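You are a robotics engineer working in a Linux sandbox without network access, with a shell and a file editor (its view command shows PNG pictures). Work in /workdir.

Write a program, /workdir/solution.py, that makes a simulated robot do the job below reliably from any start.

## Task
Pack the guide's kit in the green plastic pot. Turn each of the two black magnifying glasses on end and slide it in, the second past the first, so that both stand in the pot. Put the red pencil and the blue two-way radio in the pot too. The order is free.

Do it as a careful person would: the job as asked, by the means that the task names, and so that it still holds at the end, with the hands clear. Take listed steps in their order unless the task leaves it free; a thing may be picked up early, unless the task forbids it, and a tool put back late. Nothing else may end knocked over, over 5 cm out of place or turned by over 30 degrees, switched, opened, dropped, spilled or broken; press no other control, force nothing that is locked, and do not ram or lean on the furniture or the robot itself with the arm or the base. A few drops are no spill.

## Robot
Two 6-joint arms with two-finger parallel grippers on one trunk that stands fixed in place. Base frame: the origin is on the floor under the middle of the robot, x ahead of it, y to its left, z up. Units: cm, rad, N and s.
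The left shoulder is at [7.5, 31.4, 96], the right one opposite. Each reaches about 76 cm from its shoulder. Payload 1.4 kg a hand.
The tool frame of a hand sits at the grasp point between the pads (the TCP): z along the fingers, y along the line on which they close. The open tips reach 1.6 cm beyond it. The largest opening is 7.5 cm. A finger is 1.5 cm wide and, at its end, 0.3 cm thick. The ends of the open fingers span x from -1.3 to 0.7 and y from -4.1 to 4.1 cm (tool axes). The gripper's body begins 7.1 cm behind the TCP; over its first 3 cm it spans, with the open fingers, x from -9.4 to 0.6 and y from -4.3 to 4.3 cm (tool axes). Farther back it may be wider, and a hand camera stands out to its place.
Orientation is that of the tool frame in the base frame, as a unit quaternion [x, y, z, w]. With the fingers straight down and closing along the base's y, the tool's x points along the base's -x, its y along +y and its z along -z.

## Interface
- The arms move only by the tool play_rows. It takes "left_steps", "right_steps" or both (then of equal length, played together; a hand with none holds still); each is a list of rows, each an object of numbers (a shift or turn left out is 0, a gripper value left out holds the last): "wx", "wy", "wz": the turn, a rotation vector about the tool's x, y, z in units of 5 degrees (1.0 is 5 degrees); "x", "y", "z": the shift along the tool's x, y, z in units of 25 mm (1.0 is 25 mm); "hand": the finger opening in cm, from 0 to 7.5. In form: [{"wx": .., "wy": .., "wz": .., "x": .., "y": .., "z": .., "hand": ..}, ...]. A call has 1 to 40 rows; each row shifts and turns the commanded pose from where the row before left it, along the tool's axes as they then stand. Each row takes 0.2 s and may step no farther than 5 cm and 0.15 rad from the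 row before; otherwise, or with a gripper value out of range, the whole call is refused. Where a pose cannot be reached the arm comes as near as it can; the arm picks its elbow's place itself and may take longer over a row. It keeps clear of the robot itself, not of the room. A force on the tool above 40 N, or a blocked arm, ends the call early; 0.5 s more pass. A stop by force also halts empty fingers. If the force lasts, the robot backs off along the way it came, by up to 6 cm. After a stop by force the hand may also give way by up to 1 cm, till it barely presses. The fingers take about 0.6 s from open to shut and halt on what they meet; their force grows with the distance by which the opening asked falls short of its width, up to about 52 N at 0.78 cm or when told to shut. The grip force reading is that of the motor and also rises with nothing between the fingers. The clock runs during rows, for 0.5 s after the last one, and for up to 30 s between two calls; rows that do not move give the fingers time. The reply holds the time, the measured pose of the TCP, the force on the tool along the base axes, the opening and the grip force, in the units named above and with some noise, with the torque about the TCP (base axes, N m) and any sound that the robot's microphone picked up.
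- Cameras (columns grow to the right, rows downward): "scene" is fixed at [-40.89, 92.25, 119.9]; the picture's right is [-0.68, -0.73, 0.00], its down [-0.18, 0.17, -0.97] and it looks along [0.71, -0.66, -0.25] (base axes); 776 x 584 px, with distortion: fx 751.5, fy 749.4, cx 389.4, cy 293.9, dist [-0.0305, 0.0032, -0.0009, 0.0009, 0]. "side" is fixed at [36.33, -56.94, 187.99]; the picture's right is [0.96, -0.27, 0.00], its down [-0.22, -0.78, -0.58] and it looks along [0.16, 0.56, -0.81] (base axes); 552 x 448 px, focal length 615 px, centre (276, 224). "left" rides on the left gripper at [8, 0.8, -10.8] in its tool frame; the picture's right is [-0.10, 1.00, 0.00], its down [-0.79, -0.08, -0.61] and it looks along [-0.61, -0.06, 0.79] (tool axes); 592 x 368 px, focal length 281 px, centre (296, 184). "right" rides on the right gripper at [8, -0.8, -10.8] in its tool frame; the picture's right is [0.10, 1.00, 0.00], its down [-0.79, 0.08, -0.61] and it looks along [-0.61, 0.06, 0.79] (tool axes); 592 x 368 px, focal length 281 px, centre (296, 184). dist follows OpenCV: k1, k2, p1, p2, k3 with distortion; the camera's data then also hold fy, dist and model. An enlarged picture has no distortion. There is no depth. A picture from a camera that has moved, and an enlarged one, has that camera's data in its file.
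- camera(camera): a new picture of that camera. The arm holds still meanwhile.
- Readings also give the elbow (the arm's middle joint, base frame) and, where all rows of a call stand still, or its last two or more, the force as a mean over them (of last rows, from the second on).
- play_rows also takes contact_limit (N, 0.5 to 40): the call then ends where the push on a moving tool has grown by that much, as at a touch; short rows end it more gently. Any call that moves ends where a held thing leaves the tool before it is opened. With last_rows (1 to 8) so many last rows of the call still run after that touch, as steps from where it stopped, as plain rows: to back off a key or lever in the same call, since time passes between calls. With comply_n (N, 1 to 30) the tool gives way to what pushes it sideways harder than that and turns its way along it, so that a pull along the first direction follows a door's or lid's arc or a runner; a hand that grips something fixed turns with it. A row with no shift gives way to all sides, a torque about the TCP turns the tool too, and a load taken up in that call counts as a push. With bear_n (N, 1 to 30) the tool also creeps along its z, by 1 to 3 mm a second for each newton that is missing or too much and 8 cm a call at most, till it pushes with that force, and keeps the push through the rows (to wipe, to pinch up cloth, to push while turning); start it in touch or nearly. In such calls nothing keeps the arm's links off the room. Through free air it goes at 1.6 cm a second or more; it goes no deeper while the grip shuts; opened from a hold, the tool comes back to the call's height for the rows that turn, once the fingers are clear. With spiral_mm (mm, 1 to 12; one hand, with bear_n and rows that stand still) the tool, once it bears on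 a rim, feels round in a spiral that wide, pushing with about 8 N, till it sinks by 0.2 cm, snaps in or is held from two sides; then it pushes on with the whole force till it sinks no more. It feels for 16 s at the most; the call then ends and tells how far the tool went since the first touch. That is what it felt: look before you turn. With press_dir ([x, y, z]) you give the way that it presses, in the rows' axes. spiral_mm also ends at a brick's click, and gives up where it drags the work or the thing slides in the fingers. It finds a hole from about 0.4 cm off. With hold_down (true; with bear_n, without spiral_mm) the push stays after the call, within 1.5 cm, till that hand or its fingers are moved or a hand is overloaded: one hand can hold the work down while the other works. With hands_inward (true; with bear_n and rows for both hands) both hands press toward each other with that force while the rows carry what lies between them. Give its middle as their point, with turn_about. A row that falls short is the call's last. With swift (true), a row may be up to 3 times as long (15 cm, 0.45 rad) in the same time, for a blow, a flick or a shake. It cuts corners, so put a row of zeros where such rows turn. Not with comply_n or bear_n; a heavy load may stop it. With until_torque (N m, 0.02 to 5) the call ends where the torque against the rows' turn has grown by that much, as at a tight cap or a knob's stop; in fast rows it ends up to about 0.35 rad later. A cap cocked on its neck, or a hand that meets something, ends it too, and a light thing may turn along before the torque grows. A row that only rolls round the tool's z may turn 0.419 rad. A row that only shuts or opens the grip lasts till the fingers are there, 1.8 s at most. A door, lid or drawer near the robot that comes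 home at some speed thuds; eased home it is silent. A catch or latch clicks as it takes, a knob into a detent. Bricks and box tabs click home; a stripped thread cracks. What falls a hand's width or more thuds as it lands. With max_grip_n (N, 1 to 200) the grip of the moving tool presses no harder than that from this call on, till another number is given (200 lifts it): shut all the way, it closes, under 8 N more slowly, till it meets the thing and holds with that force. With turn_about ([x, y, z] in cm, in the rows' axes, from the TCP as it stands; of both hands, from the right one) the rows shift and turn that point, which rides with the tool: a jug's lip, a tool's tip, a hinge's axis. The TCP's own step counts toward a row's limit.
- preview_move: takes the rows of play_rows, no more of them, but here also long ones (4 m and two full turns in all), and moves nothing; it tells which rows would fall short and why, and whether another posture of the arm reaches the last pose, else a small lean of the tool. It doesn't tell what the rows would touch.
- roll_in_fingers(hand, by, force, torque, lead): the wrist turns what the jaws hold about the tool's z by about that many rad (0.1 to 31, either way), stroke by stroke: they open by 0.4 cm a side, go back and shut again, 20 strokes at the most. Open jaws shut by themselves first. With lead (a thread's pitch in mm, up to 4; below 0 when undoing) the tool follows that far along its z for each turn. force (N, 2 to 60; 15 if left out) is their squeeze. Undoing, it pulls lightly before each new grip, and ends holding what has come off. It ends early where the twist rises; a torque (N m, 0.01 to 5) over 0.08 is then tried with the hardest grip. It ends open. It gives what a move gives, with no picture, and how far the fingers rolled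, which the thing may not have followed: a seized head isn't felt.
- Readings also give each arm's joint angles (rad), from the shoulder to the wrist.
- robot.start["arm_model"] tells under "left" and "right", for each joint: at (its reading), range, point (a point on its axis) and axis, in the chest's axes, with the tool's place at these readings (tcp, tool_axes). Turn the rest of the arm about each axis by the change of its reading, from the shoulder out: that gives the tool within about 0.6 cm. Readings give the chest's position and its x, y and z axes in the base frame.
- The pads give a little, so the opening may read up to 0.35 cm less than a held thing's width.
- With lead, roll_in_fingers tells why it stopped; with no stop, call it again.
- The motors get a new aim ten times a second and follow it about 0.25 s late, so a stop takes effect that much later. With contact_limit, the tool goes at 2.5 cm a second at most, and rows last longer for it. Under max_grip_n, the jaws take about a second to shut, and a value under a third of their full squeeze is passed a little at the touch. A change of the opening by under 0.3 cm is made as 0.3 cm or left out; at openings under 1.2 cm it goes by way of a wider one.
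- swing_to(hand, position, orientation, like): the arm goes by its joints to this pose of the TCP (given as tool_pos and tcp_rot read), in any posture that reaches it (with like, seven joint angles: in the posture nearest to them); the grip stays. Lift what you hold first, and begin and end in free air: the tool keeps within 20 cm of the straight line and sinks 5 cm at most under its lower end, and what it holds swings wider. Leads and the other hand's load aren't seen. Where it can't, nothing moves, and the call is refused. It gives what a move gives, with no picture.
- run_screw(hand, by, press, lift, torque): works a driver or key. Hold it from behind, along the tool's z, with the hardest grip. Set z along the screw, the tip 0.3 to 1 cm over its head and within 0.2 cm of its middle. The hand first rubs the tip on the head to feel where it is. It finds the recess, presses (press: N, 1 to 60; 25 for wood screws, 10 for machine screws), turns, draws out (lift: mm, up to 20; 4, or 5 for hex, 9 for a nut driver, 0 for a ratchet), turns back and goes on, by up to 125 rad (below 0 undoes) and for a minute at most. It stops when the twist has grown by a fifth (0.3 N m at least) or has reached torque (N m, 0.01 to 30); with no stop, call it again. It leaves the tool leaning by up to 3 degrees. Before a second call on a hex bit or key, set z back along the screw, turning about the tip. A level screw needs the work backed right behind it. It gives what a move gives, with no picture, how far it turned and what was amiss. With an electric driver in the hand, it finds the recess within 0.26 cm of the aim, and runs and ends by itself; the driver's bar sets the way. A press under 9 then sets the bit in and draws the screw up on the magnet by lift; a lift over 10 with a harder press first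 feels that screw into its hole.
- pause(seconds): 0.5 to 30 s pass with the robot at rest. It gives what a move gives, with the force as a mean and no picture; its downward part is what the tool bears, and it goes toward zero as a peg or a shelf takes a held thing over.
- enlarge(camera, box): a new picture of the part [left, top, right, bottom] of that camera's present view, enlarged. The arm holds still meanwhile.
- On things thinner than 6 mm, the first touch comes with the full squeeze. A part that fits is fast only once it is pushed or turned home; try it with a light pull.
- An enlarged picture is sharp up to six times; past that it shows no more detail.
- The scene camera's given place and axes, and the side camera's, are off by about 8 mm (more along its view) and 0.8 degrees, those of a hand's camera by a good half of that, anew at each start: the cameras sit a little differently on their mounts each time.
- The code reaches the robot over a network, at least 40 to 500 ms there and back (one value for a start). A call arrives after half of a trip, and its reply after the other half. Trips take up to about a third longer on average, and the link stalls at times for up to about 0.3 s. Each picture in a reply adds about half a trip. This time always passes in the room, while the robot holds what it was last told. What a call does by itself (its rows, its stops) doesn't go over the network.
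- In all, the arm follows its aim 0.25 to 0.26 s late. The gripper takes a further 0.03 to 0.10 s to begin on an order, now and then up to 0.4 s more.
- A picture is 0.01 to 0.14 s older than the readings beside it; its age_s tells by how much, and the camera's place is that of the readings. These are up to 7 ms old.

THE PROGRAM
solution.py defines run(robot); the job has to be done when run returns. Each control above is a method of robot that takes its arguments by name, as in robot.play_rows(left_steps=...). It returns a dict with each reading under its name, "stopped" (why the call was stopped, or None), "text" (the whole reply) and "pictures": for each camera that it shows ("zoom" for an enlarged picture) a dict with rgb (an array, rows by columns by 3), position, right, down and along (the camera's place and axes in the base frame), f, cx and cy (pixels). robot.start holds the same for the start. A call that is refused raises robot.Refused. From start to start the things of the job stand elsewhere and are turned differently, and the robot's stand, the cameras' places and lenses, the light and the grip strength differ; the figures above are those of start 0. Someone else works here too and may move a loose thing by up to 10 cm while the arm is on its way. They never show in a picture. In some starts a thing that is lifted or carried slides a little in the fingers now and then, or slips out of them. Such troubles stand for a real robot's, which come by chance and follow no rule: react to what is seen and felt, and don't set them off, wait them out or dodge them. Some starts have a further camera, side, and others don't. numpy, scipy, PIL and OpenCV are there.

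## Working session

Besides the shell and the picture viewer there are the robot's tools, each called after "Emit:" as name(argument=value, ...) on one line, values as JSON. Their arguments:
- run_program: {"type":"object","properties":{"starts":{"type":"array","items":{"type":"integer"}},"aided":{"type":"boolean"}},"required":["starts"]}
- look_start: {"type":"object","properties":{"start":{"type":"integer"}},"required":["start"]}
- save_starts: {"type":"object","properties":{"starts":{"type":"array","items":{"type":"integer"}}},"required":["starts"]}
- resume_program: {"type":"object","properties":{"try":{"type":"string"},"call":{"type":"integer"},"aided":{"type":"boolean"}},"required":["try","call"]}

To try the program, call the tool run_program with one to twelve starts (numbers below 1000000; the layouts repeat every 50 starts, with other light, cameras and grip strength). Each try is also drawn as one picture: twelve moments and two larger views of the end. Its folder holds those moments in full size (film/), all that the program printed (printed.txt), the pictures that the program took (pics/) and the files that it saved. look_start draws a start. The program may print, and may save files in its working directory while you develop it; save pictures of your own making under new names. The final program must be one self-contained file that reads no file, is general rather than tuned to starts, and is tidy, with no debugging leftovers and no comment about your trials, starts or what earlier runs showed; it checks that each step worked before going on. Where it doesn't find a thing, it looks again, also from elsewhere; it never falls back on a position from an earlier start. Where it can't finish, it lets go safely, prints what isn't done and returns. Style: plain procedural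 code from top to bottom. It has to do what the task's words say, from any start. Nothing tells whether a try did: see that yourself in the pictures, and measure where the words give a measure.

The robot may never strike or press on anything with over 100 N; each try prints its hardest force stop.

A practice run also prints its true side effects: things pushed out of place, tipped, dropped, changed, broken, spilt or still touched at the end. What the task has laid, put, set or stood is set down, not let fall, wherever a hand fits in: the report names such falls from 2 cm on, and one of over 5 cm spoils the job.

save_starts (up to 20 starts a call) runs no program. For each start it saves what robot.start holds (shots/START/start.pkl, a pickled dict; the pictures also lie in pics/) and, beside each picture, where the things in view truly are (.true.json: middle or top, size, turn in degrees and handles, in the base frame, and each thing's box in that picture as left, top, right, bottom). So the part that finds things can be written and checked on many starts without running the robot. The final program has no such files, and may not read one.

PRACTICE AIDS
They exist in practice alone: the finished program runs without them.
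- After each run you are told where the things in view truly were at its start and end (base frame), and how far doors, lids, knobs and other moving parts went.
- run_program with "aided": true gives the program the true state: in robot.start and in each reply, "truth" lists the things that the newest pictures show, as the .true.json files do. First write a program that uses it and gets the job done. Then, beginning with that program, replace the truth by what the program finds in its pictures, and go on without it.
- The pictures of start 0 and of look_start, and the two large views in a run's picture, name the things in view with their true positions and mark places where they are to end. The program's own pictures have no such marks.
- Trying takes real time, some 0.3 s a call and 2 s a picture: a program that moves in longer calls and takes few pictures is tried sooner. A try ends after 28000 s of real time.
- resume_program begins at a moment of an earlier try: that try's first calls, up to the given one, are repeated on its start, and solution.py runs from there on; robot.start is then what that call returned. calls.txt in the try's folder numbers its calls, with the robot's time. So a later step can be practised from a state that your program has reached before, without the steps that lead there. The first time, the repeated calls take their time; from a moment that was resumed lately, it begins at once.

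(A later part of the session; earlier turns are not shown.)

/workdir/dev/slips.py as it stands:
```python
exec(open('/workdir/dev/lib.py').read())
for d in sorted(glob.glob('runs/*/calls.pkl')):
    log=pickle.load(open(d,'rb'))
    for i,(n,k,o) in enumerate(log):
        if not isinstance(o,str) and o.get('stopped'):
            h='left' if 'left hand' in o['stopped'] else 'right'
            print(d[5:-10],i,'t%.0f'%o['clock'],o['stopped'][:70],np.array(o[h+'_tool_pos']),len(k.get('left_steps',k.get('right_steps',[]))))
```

View /workdir/dev/m1.png

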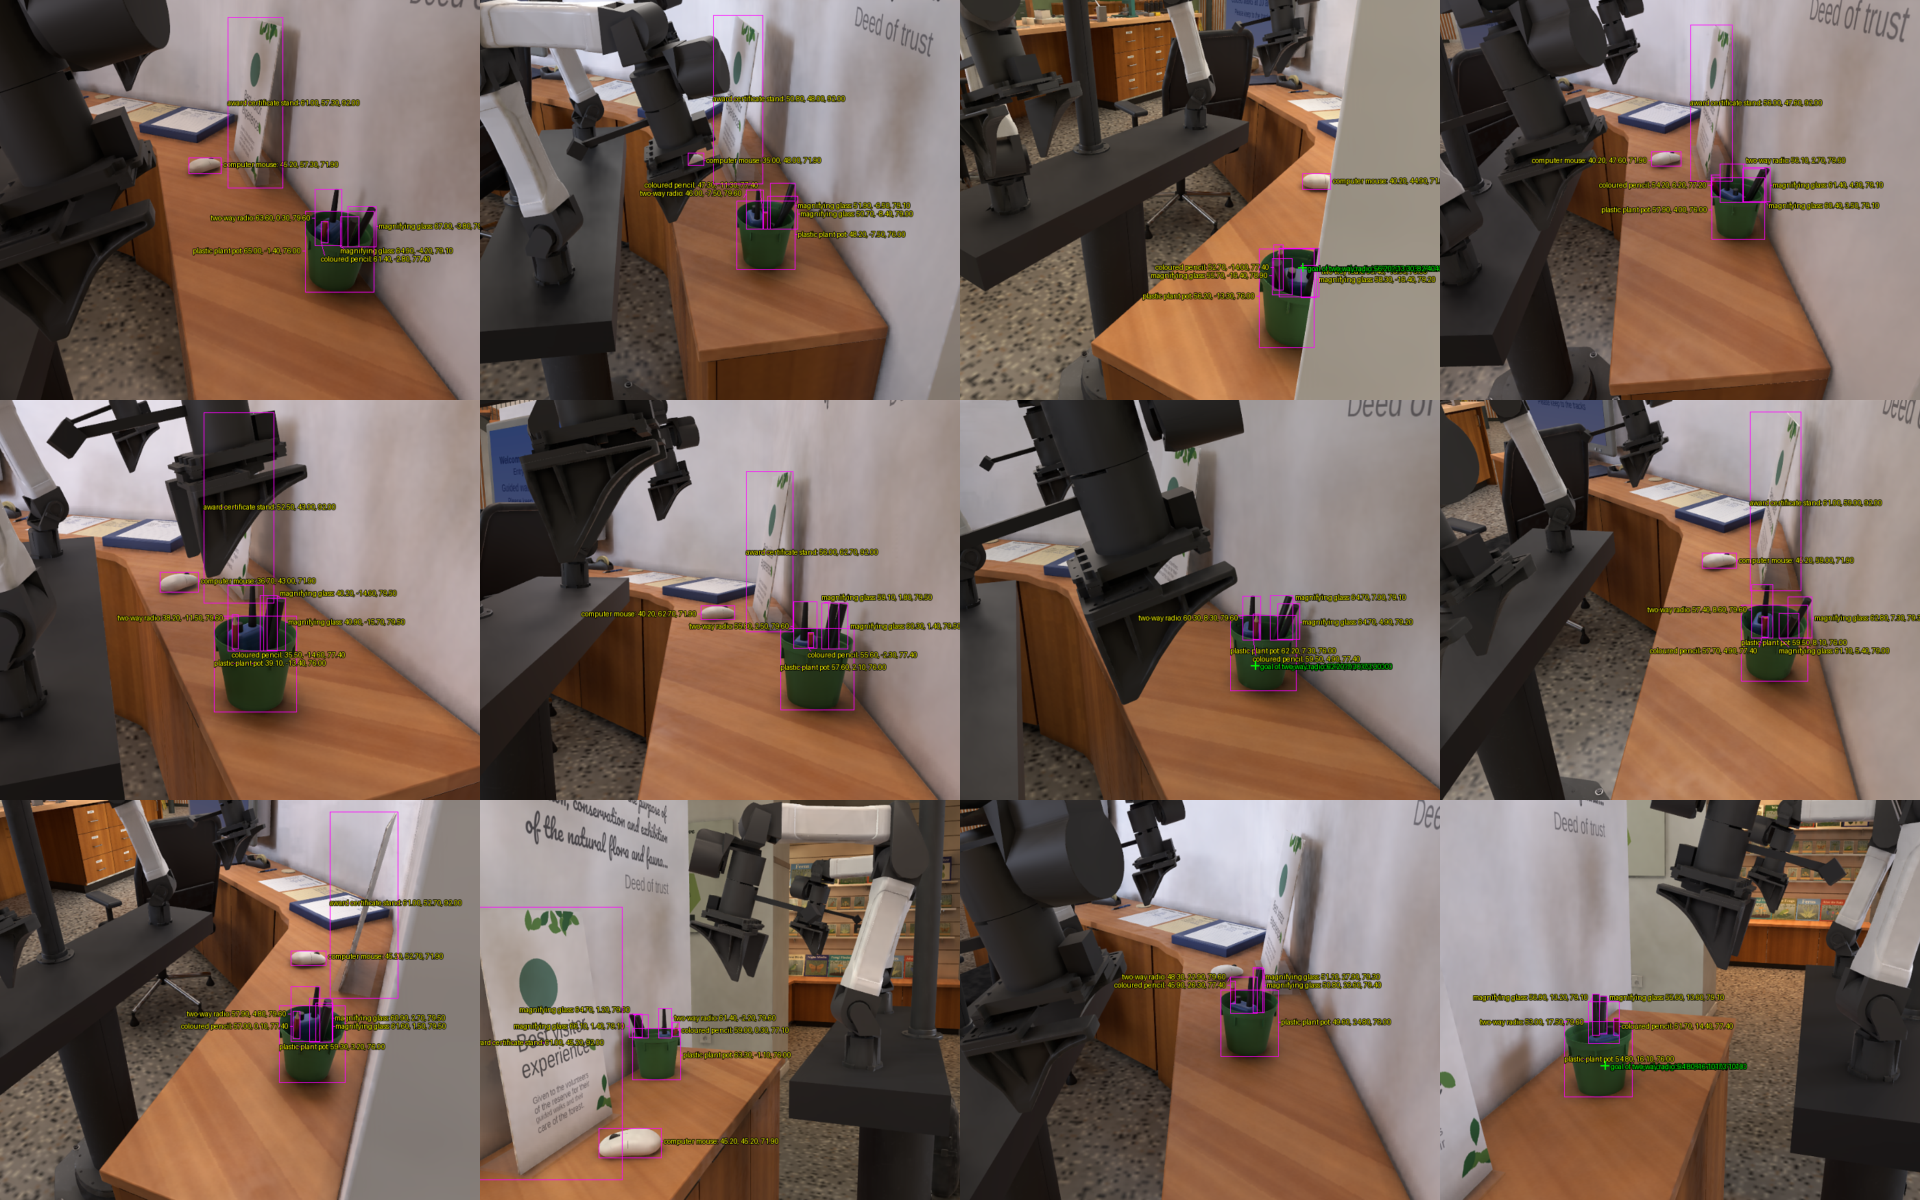

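View /workdir/runs/028_start3642/film.png

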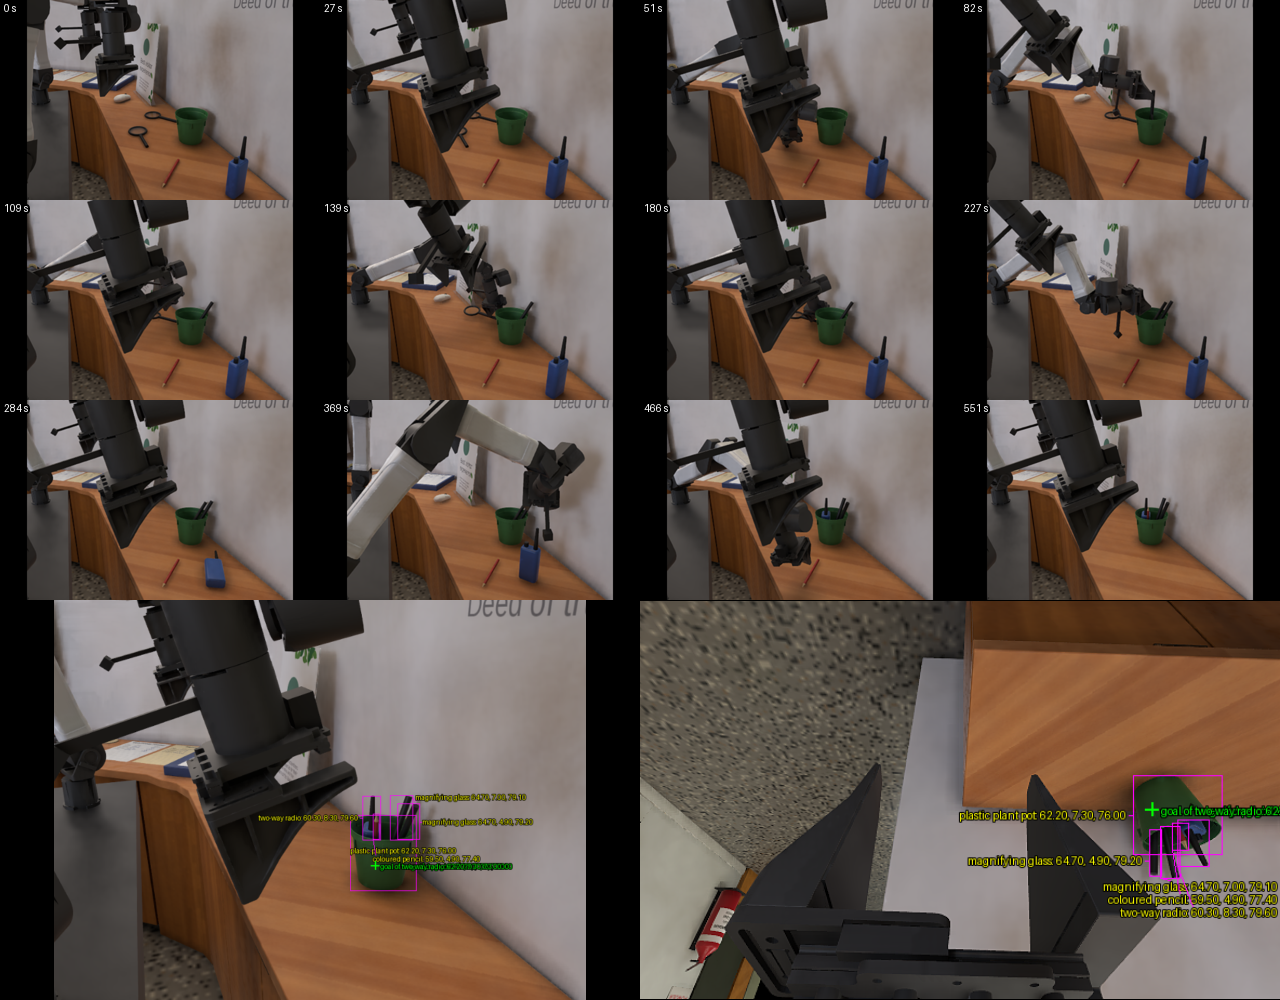

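View /workdir/runs/028_start3352/film.png

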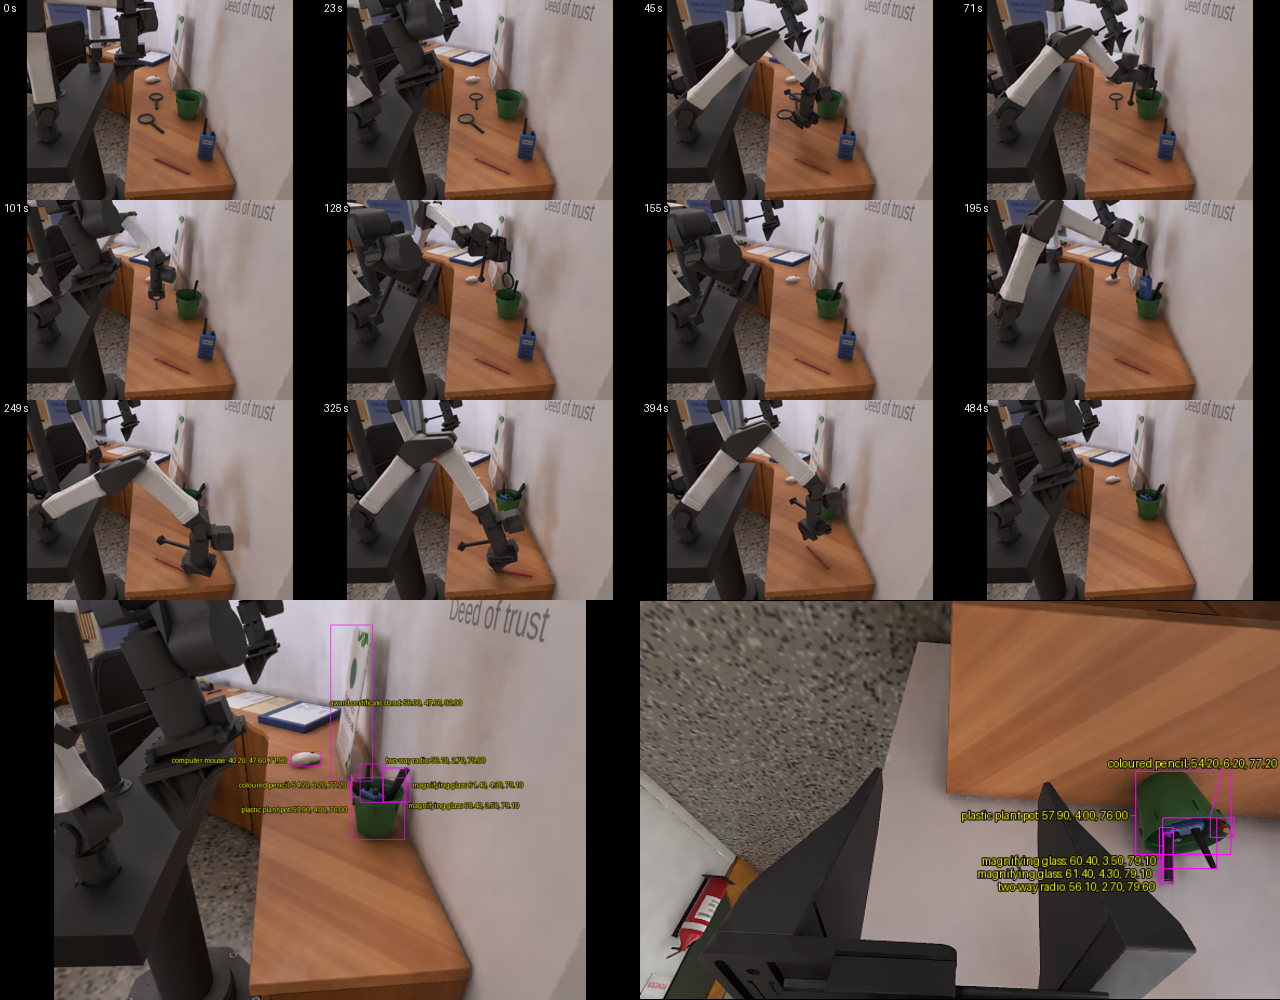

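```bash
cd /workdir && python3 dev/slips.py 2>/dev/null | grep "left the tool" | grep -E "^0(1[3-9]|2)" | cut -c1-160; grep -n "left the tool" runs/028_*/calls.txt | head
```

```text
013_start17 274 t271 stopped in row 5 (right hand): the held thing left the tool; the comma [52.57  3.79 89.79] 16
013_start17 343 t355 stopped in row 3 (right hand): the held thing left the tool; the comma [ 54.38 -16.3   79.85] 28
013_start17 421 t460 stopped in row 1 (right hand): the held thing left the tool; the comma [ 47.12 -20.22  74.6 ] 16
013_start25 282 t403 stopped in row 11 (right hand): the held thing left the tool; the comm [ 49.45 -11.39  83.74] 32
013_start27 171 t198 stopped in row 5 (right hand): the held thing left the tool; the comma [ 59.96 -21.54  97.  ] 26
013_start30 29 t62 stopped in row 9 (left hand): the held thing left the tool; the comman [51.23 26.94 83.91] 31
014_start17 143 t164 stopped in row 7 (left hand): the held thing left the tool; the comman [ 55.18 -10.23  96.89] 19
014_start2 194 t291 stopped in row 8 (right hand): the held thing left the tool; the comma [ 46.75 -25.15  84.5 ] 32
014_start4 32 t59 stopped in row 6 (left hand): the held thing left the tool; the comman [40.96 29.68 82.9 ] 32
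014_start4 245 t372 stopped in row 5 (right hand): the held thing left the tool; the comma [52.82  5.32 92.73] 5
015_start20 108 t144 stopped in row 25 (right hand): the held thing left the tool; the comm [ 55.08 -20.03  83.96] 26
015_start20 173 t232 stopped in row 4 (left hand): the held thing left the tool; the comman [ 53.96 -17.32  91.74] 19
016_start13 65 t99 stopped in row 1 (right hand): the held thing left the tool; the comma [53.58 13.7  87.67] 1
016_start20 33 t46 stopped in row 8 (right hand): the held thing left the tool; the comma [ 61.53 -22.4   91.74] 17
017_start22 78 t141 stopped in row 8 (left hand): the held thing left the tool; the comman [55.05 23.93 77.49] 32
017_start22 99 t183 stopped in row 4 (left hand): the held thing left the tool; the comman [54.17 28.81 75.82] 32
017_start22 119 t220 stopped in row 4 (left hand): the held thing left the tool; the comman [54.14 28.57 77.19] 26
017_start24 117 t174 stopped in row 4 (right hand): the held thing left the tool; the comma [52.67 -4.23 74.44] 4
017_start26 97 t138 stopped in row 1 (left hand): the held thing left the tool; the comman [48.68 13.84 74.13] 16
017_start29 26 t48 stopped in row 8 (left hand): the held thing left the tool; the comman [55.27  7.81 84.23] 28
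018_start45 140 t174 stopped in row 7 (left hand): the held thing left the tool; the comman [ 56.04 -17.79  94.4 ] 28
018_start45 291 t384 stopped in row 4 (right hand): the held thing left the tool; the comma [ 69.83 -24.52  77.89] 13
020_start43 115 t172 stopped in row 3 (left hand): the held thing left the tool; the comman [54.2  15.17 81.66] 26
022_start101 81 t114 stopped in row 15 (left hand): the held thing left the tool; the comma [ 50.46 -10.75 104.29] 19
022_start112 205 t270 stopped in row 4 (right hand): the held thing left the tool; the comma [ 47.86 -17.03  74.11] 4
022_start116 28 t50 stopped in row 3 (right hand): the held thing left the tool; the comma [51.86 -2.38 78.28] 30
022_start116 135 t194 stopped in row 6 (right hand): the held thing left the tool; the comma [47.98 -3.54 81.22] 32
022_start139 29 t48 stopped in row 5 (left hand): the held thing left the tool; the comman [42.71 23.6  80.92] 38
023_start200 36 t64 stopped in row 5 (left hand): the held thing left the tool; the comman [48.93 24.43 83.7 ] 32
```

Emit:
run_program(starts=[5003,5105,5208,5359,5416,5522,5634,5737,5888,5943,6045,6147])

```text
start 5003: the program ran to its end; ended at 505 s after 314 calls; force stops 0; side effects: none; picture: runs/029_start5003/film.png
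truly, at the start (base frame, cm): magnifying glass middle [52.0, 32.4, 70.6], turned -145.0 degrees; plastic plant pot middle [62.9, 12.5, 76.0], turned 80.0 degrees; magnifying glass middle [43.5, 12.3, 70.6], turned -90.0 degrees; coloured pencil middle [49.4, -3.9, 70.4], turned -95.0 degrees; two-way radio middle [55.0, -21.0, 79.2], turned -13.0 degrees
truly, at the end (base frame, cm): magnifying glass middle [64.8, 14.7, 79.1], turned 71.0 degrees; plastic plant pot middle [63.5, 12.3, 76.0], turned 85.0 degrees; magnifying glass middle [66.1, 14.7, 79.1], turned 68.0 degrees; coloured pencil middle [63.0, 8.5, 77.4], turned 118.0 degrees; two-way radio middle [61.6, 11.6, 79.6], turned -65.0 degrees; computer mouse middle [45.2, 59.2, 71.9], turned -60.0 degrees; award certificate stand middle [61.0, 59.2, 92.0], turned -88.0 degrees
truly, parts that move: binocular cupboard door turns from 0 (shut) to 100 (open) degrees: 0 at the start, 0 to 0 on the way, 0 at the end; magnifier cupboard door turns from 0 (shut) to 100 (open) degrees: 0 at the start, 0 to 0 on the way, 0 at the end
Setback: something is in the way of the right hand
The kit is packed.

start 5105: the program ran to its end; ended at 315 s after 254 calls; force stops 0; side effects: none; picture: runs/029_start5105/film.png
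truly, at the start (base frame, cm): magnifying glass middle [53.7, 26.7, 70.6], turned 82.0 degrees; plastic plant pot middle [60.2, 5.5, 76.0], turned -84.0 degrees; magnifying glass middle [43.5, 6.5, 70.6], turned -90.0 degrees; coloured pencil middle [44.9, -24.8, 70.4], turned 40.0 degrees; two-way radio middle [65.0, -16.8, 79.2], turned 136.0 degrees; computer mouse middle [45.2, 53.5, 71.9], turned -60.0 degrees; award certificate stand middle [61.0, 53.5, 92.0], turned -88.0 degrees
truly, at the end (base frame, cm): magnifying glass middle [63.4, 5.8, 79.0], turned 32.0 degrees; plastic plant pot middle [60.8, 5.0, 76.0], turned -81.0 degrees; magnifying glass middle [63.9, 3.1, 79.0], turned -55.0 degrees; coloured pencil middle [58.6, 0.7, 77.4], turned -25.0 degrees; two-way radio middle [58.7, 5.4, 79.6], turned 79.0 degrees; computer mouse middle [45.2, 53.5, 71.9], turned -60.0 degrees; award certificate stand middle [61.0, 53.5, 92.0], turned -88.0 degrees
truly, parts that move: magnifier cupboard door turns from 0 (shut) to 100 (open) degrees: 0 at the start, 0 to 0 on the way, 0 at the end; binocular cupboard door turns from 0 (shut) to 100 (open) degrees: 0 at the start, 0 to 0 on the way, 0 at the end
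Setback: stopped in row 5 (left hand): the held thing left the tool; the commanded pose is now the measured one
Setback: the second glass has been moved
The kit is packed.

start 5208: the program ran to its end; ended at 404 s after 310 calls; force stops 0; side effects: none; picture: runs/029_start5208/film.png
truly, at the start (base frame, cm): magnifying glass middle [58.3, 37.6, 70.6], turned 0.0 degrees; plastic plant pot middle [64.1, 15.9, 76.0], turned -171.0 degrees; magnifying glass middle [42.2, 12.1, 70.6], turned 179.0 degrees; coloured pencil middle [53.6, -10.7, 70.4], turned 24.0 degrees; two-way radio middle [62.4, 0.0, 79.2], turned -169.0 degrees; computer mouse middle [45.2, 64.3, 71.9], turned -60.0 degrees; award certificate stand middle [61.0, 64.3, 92.0], turned -88.0 degrees
truly, at the end (base frame, cm): magnifying glass middle [66.9, 16.7, 79.2], turned 10.0 degrees; plastic plant pot middle [64.3, 16.1, 76.0], turned -172.0 degrees; magnifying glass middle [66.5, 18.7, 79.3], turned 58.0 degrees; coloured pencil middle [60.5, 19.3, 77.4], turned 97.0 degrees; two-way radio middle [62.6, 14.6, 79.6], turned 132.0 degrees
truly, parts that move: magnifier cupboard door turns from 0 (shut) to 100 (open) degrees: 0 at the start, 0 to 0 on the way, 0 at the end; binocular cupboard door turns from 0 (shut) to 100 (open) degrees: 0 at the start, 0 to 0 on the way, 0 at the end
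Setback: the pencil has been moved
Setback: something is in the way of the right hand
The kit is packed.

start 5359: the program ran to its end; ended at 334 s after 261 calls; force stops 0; side effects: none; picture: runs/029_start5359/film.png
truly, at the start (base frame, cm): magnifying glass middle [60.2, 31.4, 70.6], turned 19.0 degrees; plastic plant pot middle [59.2, 11.5, 76.0], turned 52.0 degrees; magnifying glass middle [42.2, 19.3, 70.6], turned 101.0 degrees; coloured pencil middle [42.3, 0.9, 70.4], turned 166.0 degrees; two-way radio middle [56.3, -5.2, 79.2], turned 150.0 degrees
truly, at the end (base frame, cm): magnifying glass middle [60.8, 11.0, 79.5], turned -14.0 degrees; plastic plant pot middle [59.2, 11.5, 76.0], turned 52.0 degrees; magnifying glass middle [62.1, 11.2, 79.5], turned 12.0 degrees; coloured pencil middle [58.6, 15.3, 77.4], turned 20.0 degrees; two-way radio middle [57.2, 11.5, 79.6], turned 84.0 degrees; computer mouse middle [45.2, 62.4, 71.9], turned -60.0 degrees
truly, parts that move: magnifier cupboard door turns from 0 (shut) to 100 (open) degrees: 0 at the start, 0 to 0 on the way, 0 at the end; binocular cupboard door turns from 0 (shut) to 100 (open) degrees: 0 at the start, 0 to 0 on the way, 0 at the end
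Setback: the first glass has been moved
The kit is packed.

start 5416: the program ran to its end; ended at 387 s after 303 calls; force stops 0; side effects: none; picture: runs/029_start5416/film.png
truly, at the start (base frame, cm): magnifying glass middle [47.9, 17.1, 70.6], turned -162.0 degrees; plastic plant pot middle [68.3, -12.5, 76.0], turned 0.0 degrees; magnifying glass middle [47.9, -2.0, 70.6], turned 14.0 degrees; coloured pencil middle [48.0, -26.6, 70.4], turned 40.0 degrees; two-way radio middle [57.9, -26.1, 79.2], turned -89.0 degrees; computer mouse middle [50.2, 44.7, 71.9], turned -60.0 degrees; award certificate stand middle [66.0, 44.7, 92.0], turned -88.0 degrees
truly, at the end (base frame, cm): magnifying glass middle [70.4, -11.8, 79.4], turned 33.0 degrees; plastic plant pot middle [68.4, -12.5, 76.0], turned 0.0 degrees; magnifying glass middle [71.9, -12.4, 79.1], turned -23.0 degrees; coloured pencil middle [66.6, -9.2, 77.4], turned 47.0 degrees; two-way radio middle [66.2, -13.0, 79.6], turned -76.0 degrees; computer mouse middle [50.2, 44.7, 71.9], turned -60.0 degrees; award certificate stand middle [66.0, 44.7, 92.0], turned -88.0 degrees
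truly, parts that move: binocular cupboard door turns from 0 (shut) to 100 (open) degrees: 0 at the start, 0 to 0 on the way, 0 at the end; magnifier cupboard door turns from 0 (shut) to 100 (open) degrees: 0 at the start, 0 to 0 on the way, 0 at the end
Setback: the second glass has been moved
Setback: the second glass is not in the fingers
Setback: stopped in row 6 (right hand): the held thing left the tool; the commanded pose is now the measured one
Setback: the second glass has shifted in the fingers
Setback: the pencil has met something in the pot
The kit is packed.

start 5522: the program ran to its end; ended at 344 s after 262 calls; force stops 0; side effects: none; picture: runs/029_start5522/film.png
truly, at the start (base frame, cm): magnifying glass middle [53.4, 29.9, 70.6], turned 36.0 degrees; plastic plant pot middle [57.2, 1.4, 76.0], turned -167.0 degrees; magnifying glass middle [37.8, 13.9, 70.6], turned -180.0 degrees; coloured pencil middle [37.8, -16.6, 70.4], turned -127.0 degrees; two-way radio middle [55.7, -15.9, 79.2], turned -70.0 degrees; computer mouse middle [40.2, 56.0, 71.9], turned -60.0 degrees; award certificate stand middle [56.0, 56.0, 92.0], turned -88.0 degrees
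truly, at the end (base frame, cm): magnifying glass middle [57.9, 4.3, 79.0], turned 90.0 degrees; plastic plant pot middle [57.6, 1.5, 76.0], turned -166.0 degrees; magnifying glass middle [60.0, 3.9, 79.3], turned 43.0 degrees; coloured pencil middle [59.8, -1.5, 77.4], turned 151.0 degrees; two-way radio middle [56.1, -0.1, 79.6], turned -44.0 degrees; award certificate stand middle [56.0, 56.0, 92.0], turned -88.0 degrees; computer mouse middle [40.2, 56.0, 71.9], turned -60.0 degrees
The kit is packed.

start 5634: the program ran to its end; ended at 377 s after 226 calls; force stops 0; side effects: none; picture: runs/029_start5634/film.png
truly, at the start (base frame, cm): magnifying glass middle [46.1, 13.9, 70.6], turned 175.0 degrees; plastic plant pot middle [65.4, -10.7, 76.0], turned 180.0 degrees; magnifying glass middle [43.9, -5.2, 70.6], turned 147.0 degrees; coloured pencil middle [45.0, -19.2, 70.4], turned 100.0 degrees; two-way radio middle [57.4, -23.4, 79.2], turned 145.0 degrees; computer mouse middle [45.2, 44.8, 71.9], turned -60.0 degrees; award certificate stand middle [61.0, 44.8, 92.0], turned -88.0 degrees
truly, at the end (base frame, cm): magnifying glass middle [66.9, -10.3, 79.5], turned 27.0 degrees; plastic plant pot middle [65.4, -10.7, 76.0], turned 180.0 degrees; magnifying glass middle [68.1, -9.8, 79.5], turned 8.0 degrees; coloured pencil middle [65.4, -14.7, 77.4], turned 119.0 degrees; two-way radio middle [63.5, -11.3, 79.6], turned 114.0 degrees; computer mouse middle [45.2, 44.8, 71.9], turned -60.0 degrees; award certificate stand middle [61.0, 44.8, 92.0], turned -88.0 degrees
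truly, parts that move: binocular cupboard door turns from 0 (shut) to 100 (open) degrees: 0 at the start, 0 to 0 on the way, 0 at the end; magnifier cupboard door turns from 0 (shut) to 100 (open) degrees: 0 at the start, 0 to 0 on the way, 0 at the end
The kit is packed.

start 5737: the program ran to its end; ended at 369 s after 238 calls; force stops 0; side effects: none; picture: runs/029_start5737/film.png
truly, at the start (base frame, cm): magnifying glass middle [64.4, 31.4, 70.6], turned -76.0 degrees; plastic plant pot middle [66.2, 10.5, 76.0], turned -154.0 degrees; magnifying glass middle [48.5, 17.4, 70.6], turned -90.0 degrees; coloured pencil middle [59.9, -12.6, 70.4], turned 159.0 degrees; two-way radio middle [70.4, -15.6, 79.2], turned 135.0 degrees; computer mouse middle [50.2, 64.4, 71.9], turned -60.0 degrees
truly, at the end (base frame, cm): magnifying glass middle [69.0, 9.5, 79.0], turned -28.0 degrees; plastic plant pot middle [66.3, 10.5, 76.0], turned -153.0 degrees; magnifying glass middle [69.5, 11.6, 79.4], turned 19.0 degrees; coloured pencil middle [63.9, 14.8, 77.4], turned 66.0 degrees; two-way radio middle [64.2, 9.8, 79.6], turned 108.0 degrees
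truly, parts that move: magnifier cupboard door turns from 0 (shut) to 100 (open) degrees: 0 at the start, 0 to 0 on the way, 0 at the end; binocular cupboard door turns from 0 (shut) to 100 (open) degrees: 0 at the start, 0 to 0 on the way, 0 at the end
Setback: the pencil has been moved
The kit is packed.

start 5888: the program ran to its end; ended at 392 s after 270 calls; force stops 0; side effects: none; picture: runs/029_start5888/film.png
truly, at the start (base frame, cm): magnifying glass middle [41.4, 13.8, 70.6], turned 77.0 degrees; plastic plant pot middle [54.4, -8.2, 76.0], turned -106.0 degrees; magnifying glass middle [38.5, -6.8, 70.6], turned -90.0 degrees; coloured pencil middle [49.7, -22.7, 70.4], turned 106.0 degrees; two-way radio middle [62.7, -31.2, 79.2], turned 62.0 degrees
truly, at the end (base frame, cm): magnifying glass middle [57.4, -7.9, 79.1], turned 18.0 degrees; plastic plant pot middle [54.7, -8.3, 76.0], turned -106.0 degrees; magnifying glass middle [57.4, -10.3, 79.3], turned -50.0 degrees; coloured pencil middle [52.3, -11.4, 77.4], turned -33.0 degrees; two-way radio middle [52.7, -7.4, 79.6], turned 67.0 degrees; award certificate stand middle [56.0, 40.2, 92.0], turned -88.0 degrees; computer mouse middle [40.2, 40.2, 71.9], turned -60.0 degrees
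truly, parts that move: binocular cupboard door turns from 0 (shut) to 100 (open) degrees: 0 at the start, 0 to 0 on the way, 0 at the end; magnifier cupboard door turns from 0 (shut) to 100 (open) degrees: 0 at the start, 0 to 0 on the way, 0 at the end
Setback: stopped in row 5 (right hand): the held thing left the tool; the commanded pose is now the measured one
The kit is packed.

start 5943: the program ran to its end; ended at 405 s after 288 calls; force stops 0; side effects: none; picture: runs/029_start5943/film.png
truly, at the start (base frame, cm): magnifying glass middle [49.8, 14.7, 70.6], turned -7.0 degrees; plastic plant pot middle [58.0, -1.1, 76.0], turned 95.0 degrees; magnifying glass middle [43.5, -2.1, 70.6], turned -90.0 degrees; coloured pencil middle [59.7, -17.9, 70.4], turned -93.0 degrees; two-way radio middle [63.1, -27.6, 79.2], turned 43.0 degrees; computer mouse middle [45.2, 44.9, 71.9], turned -60.0 degrees; award certificate stand middle [61.0, 44.9, 92.0], turned -88.0 degrees
truly, at the end (base frame, cm): magnifying glass middle [59.0, 1.9, 79.0], turned 82.0 degrees; plastic plant pot middle [58.3, -0.9, 76.0], turned 94.0 degrees; magnifying glass middle [61.2, 0.9, 79.3], turned 24.0 degrees; coloured pencil middle [55.4, 1.7, 77.4], turned 107.0 degrees; two-way radio middle [56.6, -2.3, 79.6], turned 129.0 degrees; computer mouse middle [45.2, 44.9, 71.9], turned -60.0 degrees; award certificate stand middle [61.0, 44.9, 92.0], turned -88.0 degrees
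truly, parts that move: binocular cupboard door turns from 0 (shut) to 100 (open) degrees: 0 at the start, 0 to 0 on the way, 0 at the end; magnifier cupboard door turns from 0 (shut) to 100 (open) degrees: 0 at the start, 0 to 0 on the way, 0 at the end
The kit is packed.

start 6045: the program ran to its end; ended at 341 s after 272 calls; force stops 0; side effects: none; picture: runs/029_start6045/film.png
truly, at the start (base frame, cm): magnifying glass middle [47.9, 31.2, 70.6], turned 85.0 degrees; plastic plant pot middle [64.4, 8.0, 76.0], turned -2.0 degrees; magnifying glass middle [43.5, 6.9, 70.6], turned -90.0 degrees; coloured pencil middle [58.4, -12.2, 70.4], turned 155.0 degrees; two-way radio middle [54.5, -21.9, 79.2], turned -179.0 degrees; computer mouse middle [45.2, 53.8, 71.9], turned -60.0 degrees; award certificate stand middle [61.0, 53.8, 92.0], turned -88.0 degrees
truly, at the end (base frame, cm): magnifying glass middle [64.5, 10.7, 79.1], turned 102.0 degrees; plastic plant pot middle [64.6, 7.9, 76.0], turned 0.0 degrees; magnifying glass middle [65.6, 11.5, 79.1], turned 99.0 degrees; coloured pencil middle [61.0, 9.4, 77.4], turned -59.0 degrees; two-way radio middle [63.6, 6.0, 79.6], turned 151.0 degrees; computer mouse middle [45.2, 53.8, 71.9], turned -60.0 degrees; award certificate stand middle [61.0, 53.8, 92.0], turned -88.0 degrees
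truly, parts that move: binocular cupboard door turns from 0 (shut) to 100 (open) degrees: 0 at the start, 0 to 0 on the way, 0 at the end; magnifier cupboard door turns from 0 (shut) to 100 (open) degrees: 0 at the start, 0 to 0 on the way, 0 at the end; reference book cupboard door turns from 0 (shut) to 100 (open) degrees: 0 at the start, 0 to 0 on the way, 0 at the end
Setback: the first glass has been moved
The kit is packed.

start 6147: the program ran to its end; ended at 302 s after 237 calls; force stops 0; side effects: none; picture: runs/029_start6147/film.png
truly, at the start (base frame, cm): magnifying glass middle [44.4, 24.2, 70.6], turned -179.0 degrees; plastic plant pot middle [64.3, -0.9, 76.0], turned -95.0 degrees; magnifying glass middle [44.2, -0.3, 70.6], turned 100.0 degrees; coloured pencil middle [44.7, -33.4, 70.4], turned -47.0 degrees; two-way radio middle [67.8, -31.2, 79.2], turned -4.0 degrees
truly, at the end (base frame, cm): magnifying glass middle [66.7, -0.5, 79.3], turned 6.0 degrees; plastic plant pot middle [64.4, -0.7, 76.0], turned -95.0 degrees; magnifying glass middle [67.5, 0.7, 79.3], turned 18.0 degrees; coloured pencil middle [65.4, -4.5, 77.4], turned -23.0 degrees; two-way radio middle [62.4, -1.8, 79.6], turned -61.0 degrees; computer mouse middle [45.2, 40.0, 71.9], turned -60.0 degrees; award certificate stand middle [61.0, 40.0, 92.0], turned -88.0 degrees
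truly, parts that move: magnifier cupboard door turns from 0 (shut) to 100 (open) degrees: 0 at the start, 0 to 0 on the way, 0 at the end; binocular cupboard door turns from 0 (shut) to 100 (open) degrees: 0 at the start, 0 to 0 on the way, 0 at the end
The kit is packed.
```

```bash
cd /workdir; python3 - <<'E'
from PIL import Image
import glob
ds=sorted(glob.glob('runs/029_*'))
W=Image.new('RGB',(1920,1200))
for i,d in enumerate(ds):
    im=Image.open(d+'/film.png').convert('RGB').crop((0,600,640,1000)); im=im.crop((80,0,560,400))
    W.paste(im,((i%4)*480,(i//4)*400))
W.save('dev/m1.png')
E
cat runs/028_*/printed.txt runs/029_*/printed.txt | sed -E 's/row [0-9]+//g; s/(left|right) hand/hand/; s/(first |second )//; s/short by.*//' | sort | uniq -c; grep -l "left the tool" runs/02[89]_*/printed.txt | wc -l; for s in 5003 5208; do echo $s; sed -n '200,320p' runs/029_start$s/calls.txt | grep -v "enlarge\|camera" | awk '{printf "%s:%s ",$1,$2}'; echo; done; md5sum solution.py dev/final_2.py
```

```text
      1 Setback: hand out of reach, approached as far as the arm can:  (: the arm is stretched; 
      1 Setback: hand out of reach, approached as far as the arm can:  (: the arm would meet the robot's body; 
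      2 Setback: something is in the way of the hand
     13 Setback: stopped in  (hand): the held thing left the tool; the commanded pose is now the measured one
      4 Setback: the glass has been moved
      1 Setback: the glass has shifted in the fingers
      2 Setback: the glass is not in the fingers
      3 Setback: the pencil has been moved
      1 Setback: the pencil has met something in the pot
     24 The kit is packed.
9
5003
201:330.0 202:331.5 203:332.7 204:333.8 205:335.1 206:337.7 207:339.0 208:340.7 209:342.0 210:343.7 211:349.4 216:354.4 217:355.9 218:358.8 219:360.3 220:361.7 221:362.9 222:364.8 227:377.1 232:382.1 233:383.3 234:384.3 235:385.6 240:390.5 241:392.0 242:393.0 243:395.8 244:397.1 245:398.9 246:400.1 247:401.8 248:406.0 249:412.8 254:417.6 255:418.7 256:419.8 257:420.8 262:426.8 267:433.3 268:434.6 269:436.7 270:440.8 275:449.1 276:452.3 281:457.4 282:458.5 283:459.7 284:460.8 289:466.9 294:473.1 299:479.5 300:480.6 301:482.3 302:483.7 303:485.4 308:494.0 309:500.7 310:502.1 
5208
200:259.0 205:263.4 206:264.4 207:265.9 208:266.8 209:268.4 214:278.5 215:279.8 216:280.9 217:286.8 222:295.9 223:297.0 228:301.4 229:307.7 234:310.8 239:314.1 240:315.0 241:316.1 242:316.9 243:318.2 244:319.3 245:321.7 246:322.6 247:324.1 248:325.1 249:326.8 250:330.9 251:338.0 256:341.8 257:342.7 258:343.6 259:344.5 264:348.0 265:349.1 266:350.6 267:354.5 272:361.4 273:364.4 278:367.7 279:368.6 280:369.5 285:373.6 290:378.6 295:382.6 296:383.5 297:384.9 298:386.0 299:387.4 304:394.5 305:401.2 306:402.4 
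77e8ab263f433db0f88f3df94f646b24  solution.py
77e8ab263f433db0f88f3df94f646b24  dev/final_2.py
```

View /workdir/dev/m1.png

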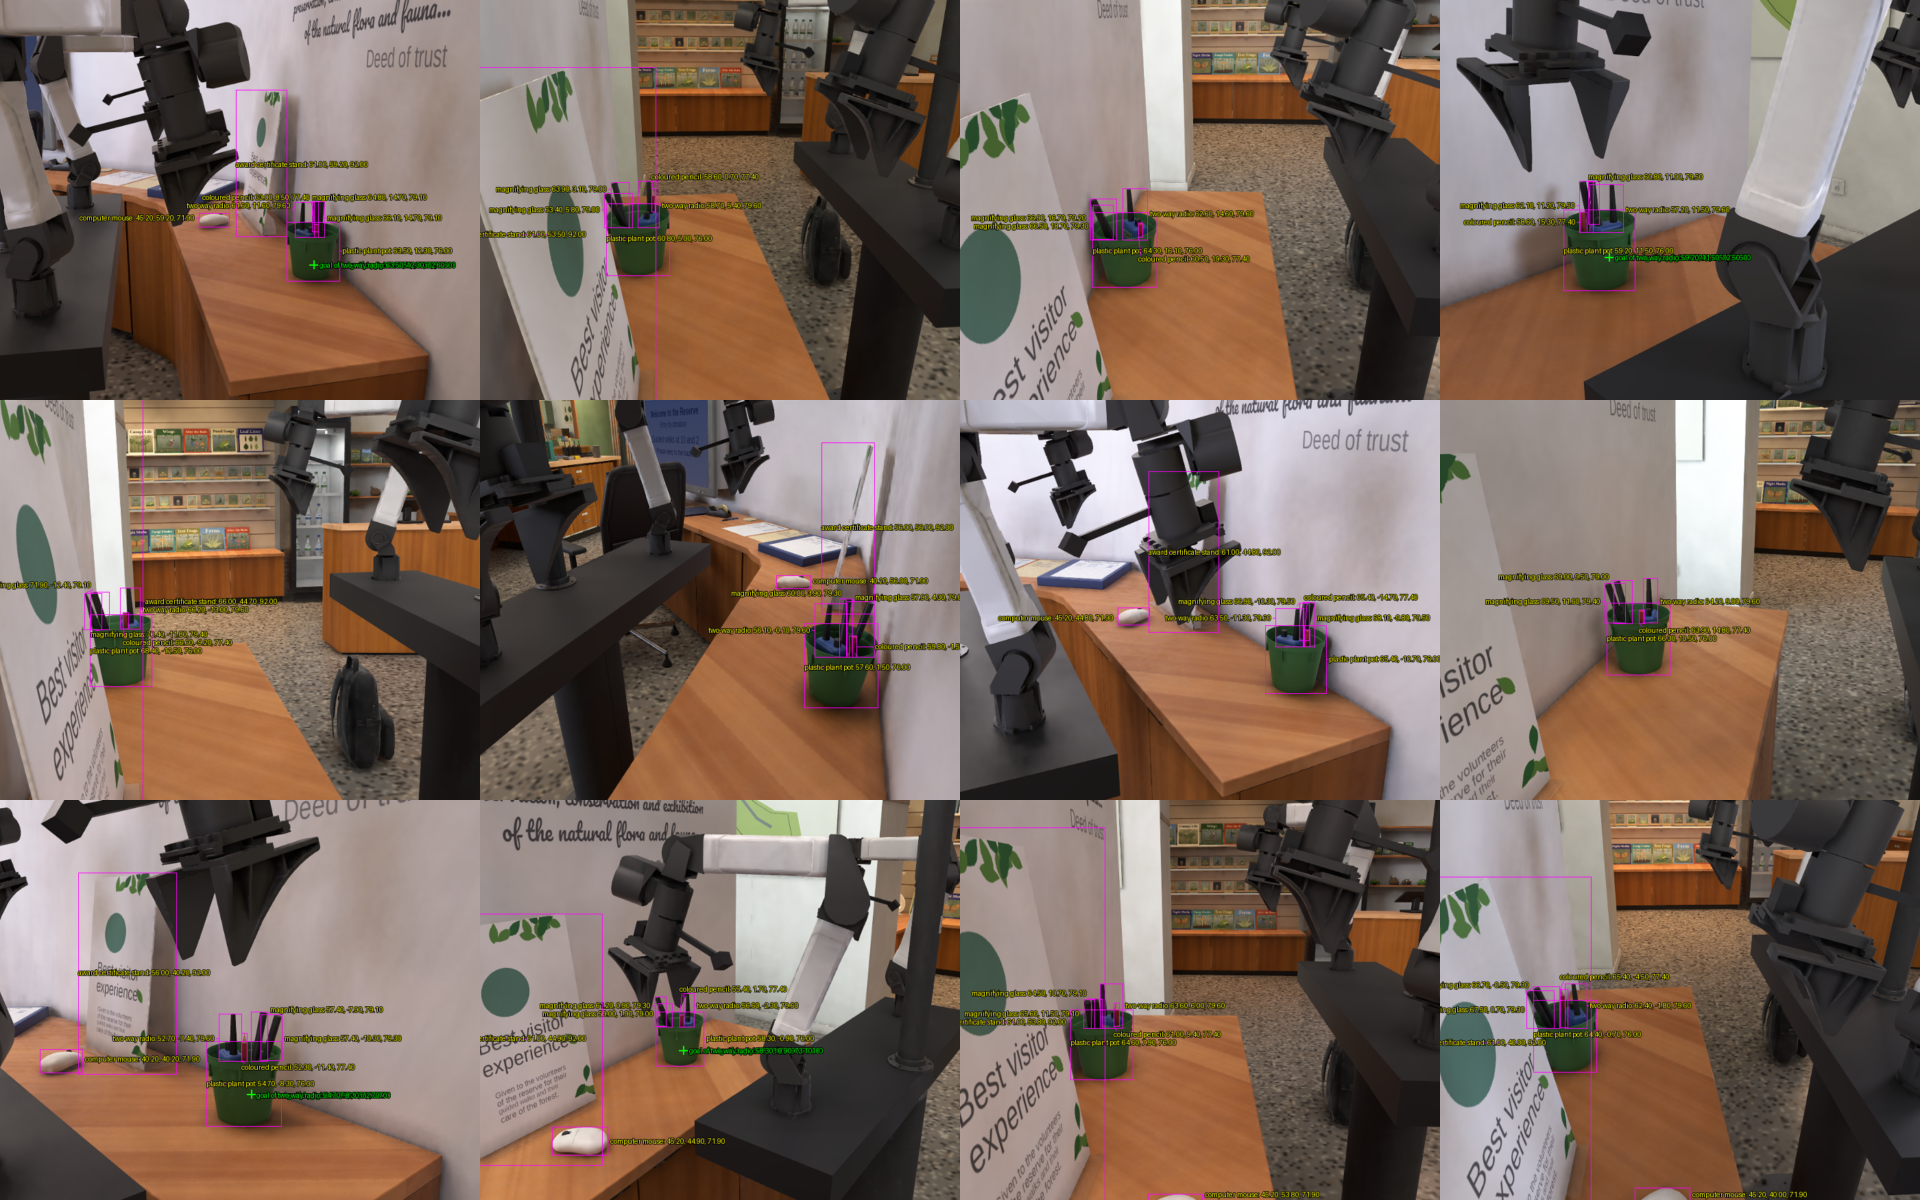

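View /workdir/runs/029_start5003/film.png

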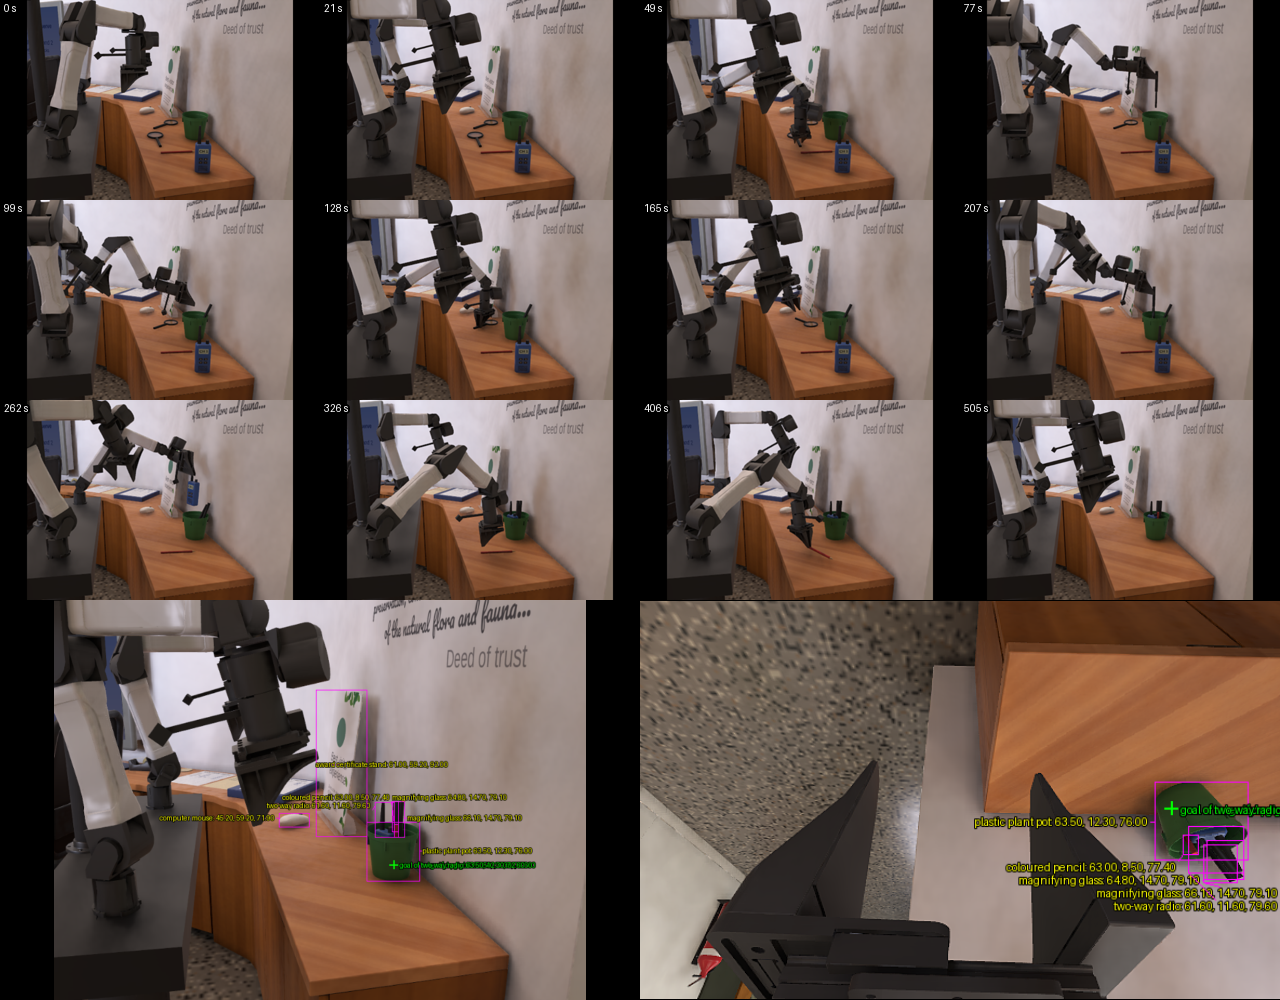

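View /workdir/runs/029_start5208/film.png

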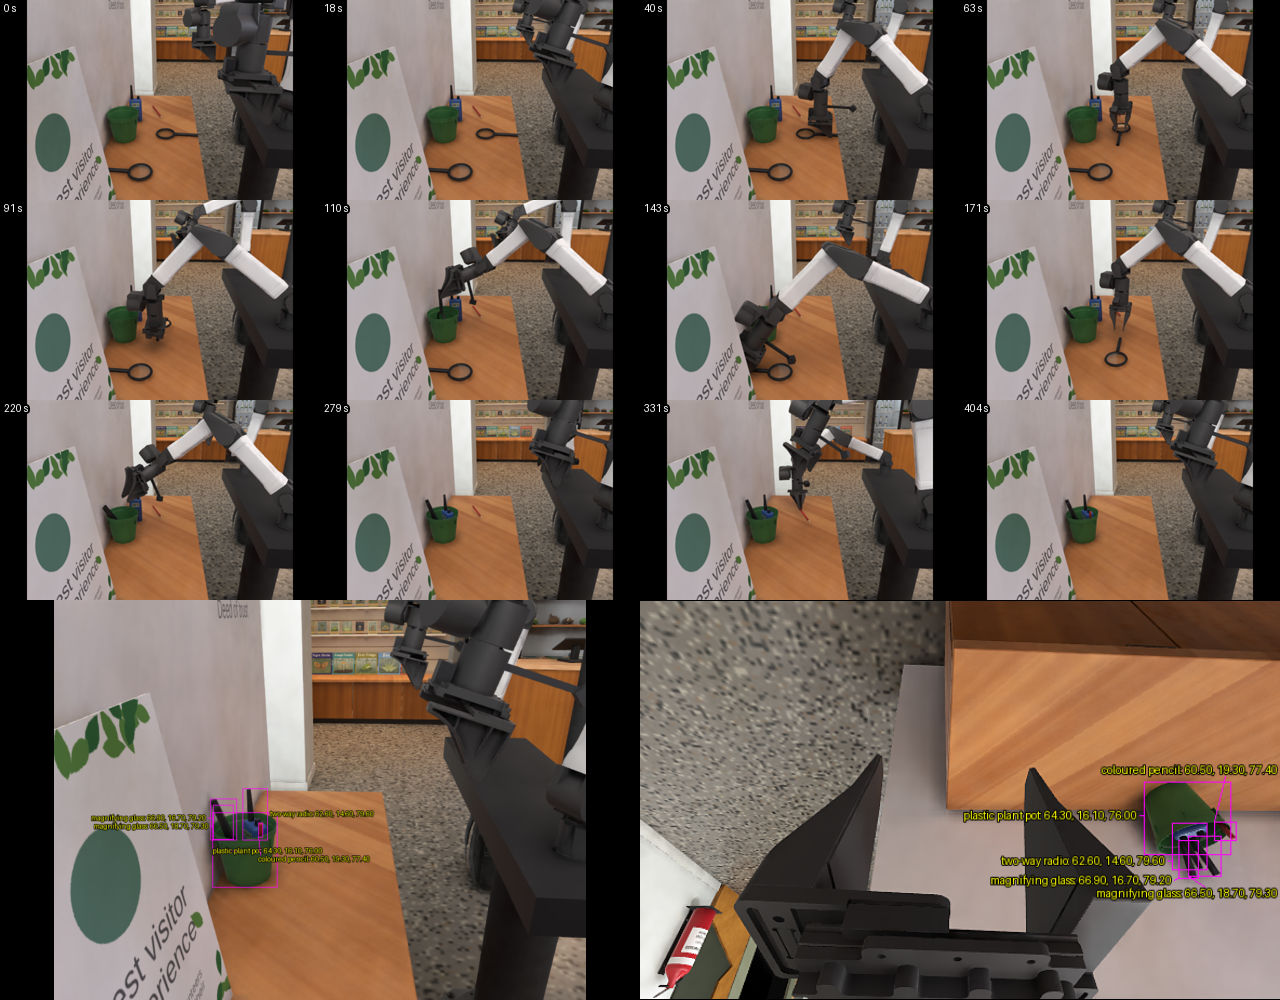

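```bash
cd /workdir && python3 dev/lint.py; grep -nE "#D|open\(|pickle|truth|dev_|imwrite|\.json" solution.py; grep -n "print(" solution.py; cmp solution.py dev/final_2.py && echo same
```

```text
unused ['run'] dups set()
1670:        print('Setback:', setback)
1732:        print('Not done: the pot was not found.')
1744:    print('Not seen in the pot: ' + ', '.join(missing) if missing else 'The kit is packed.')
same
```

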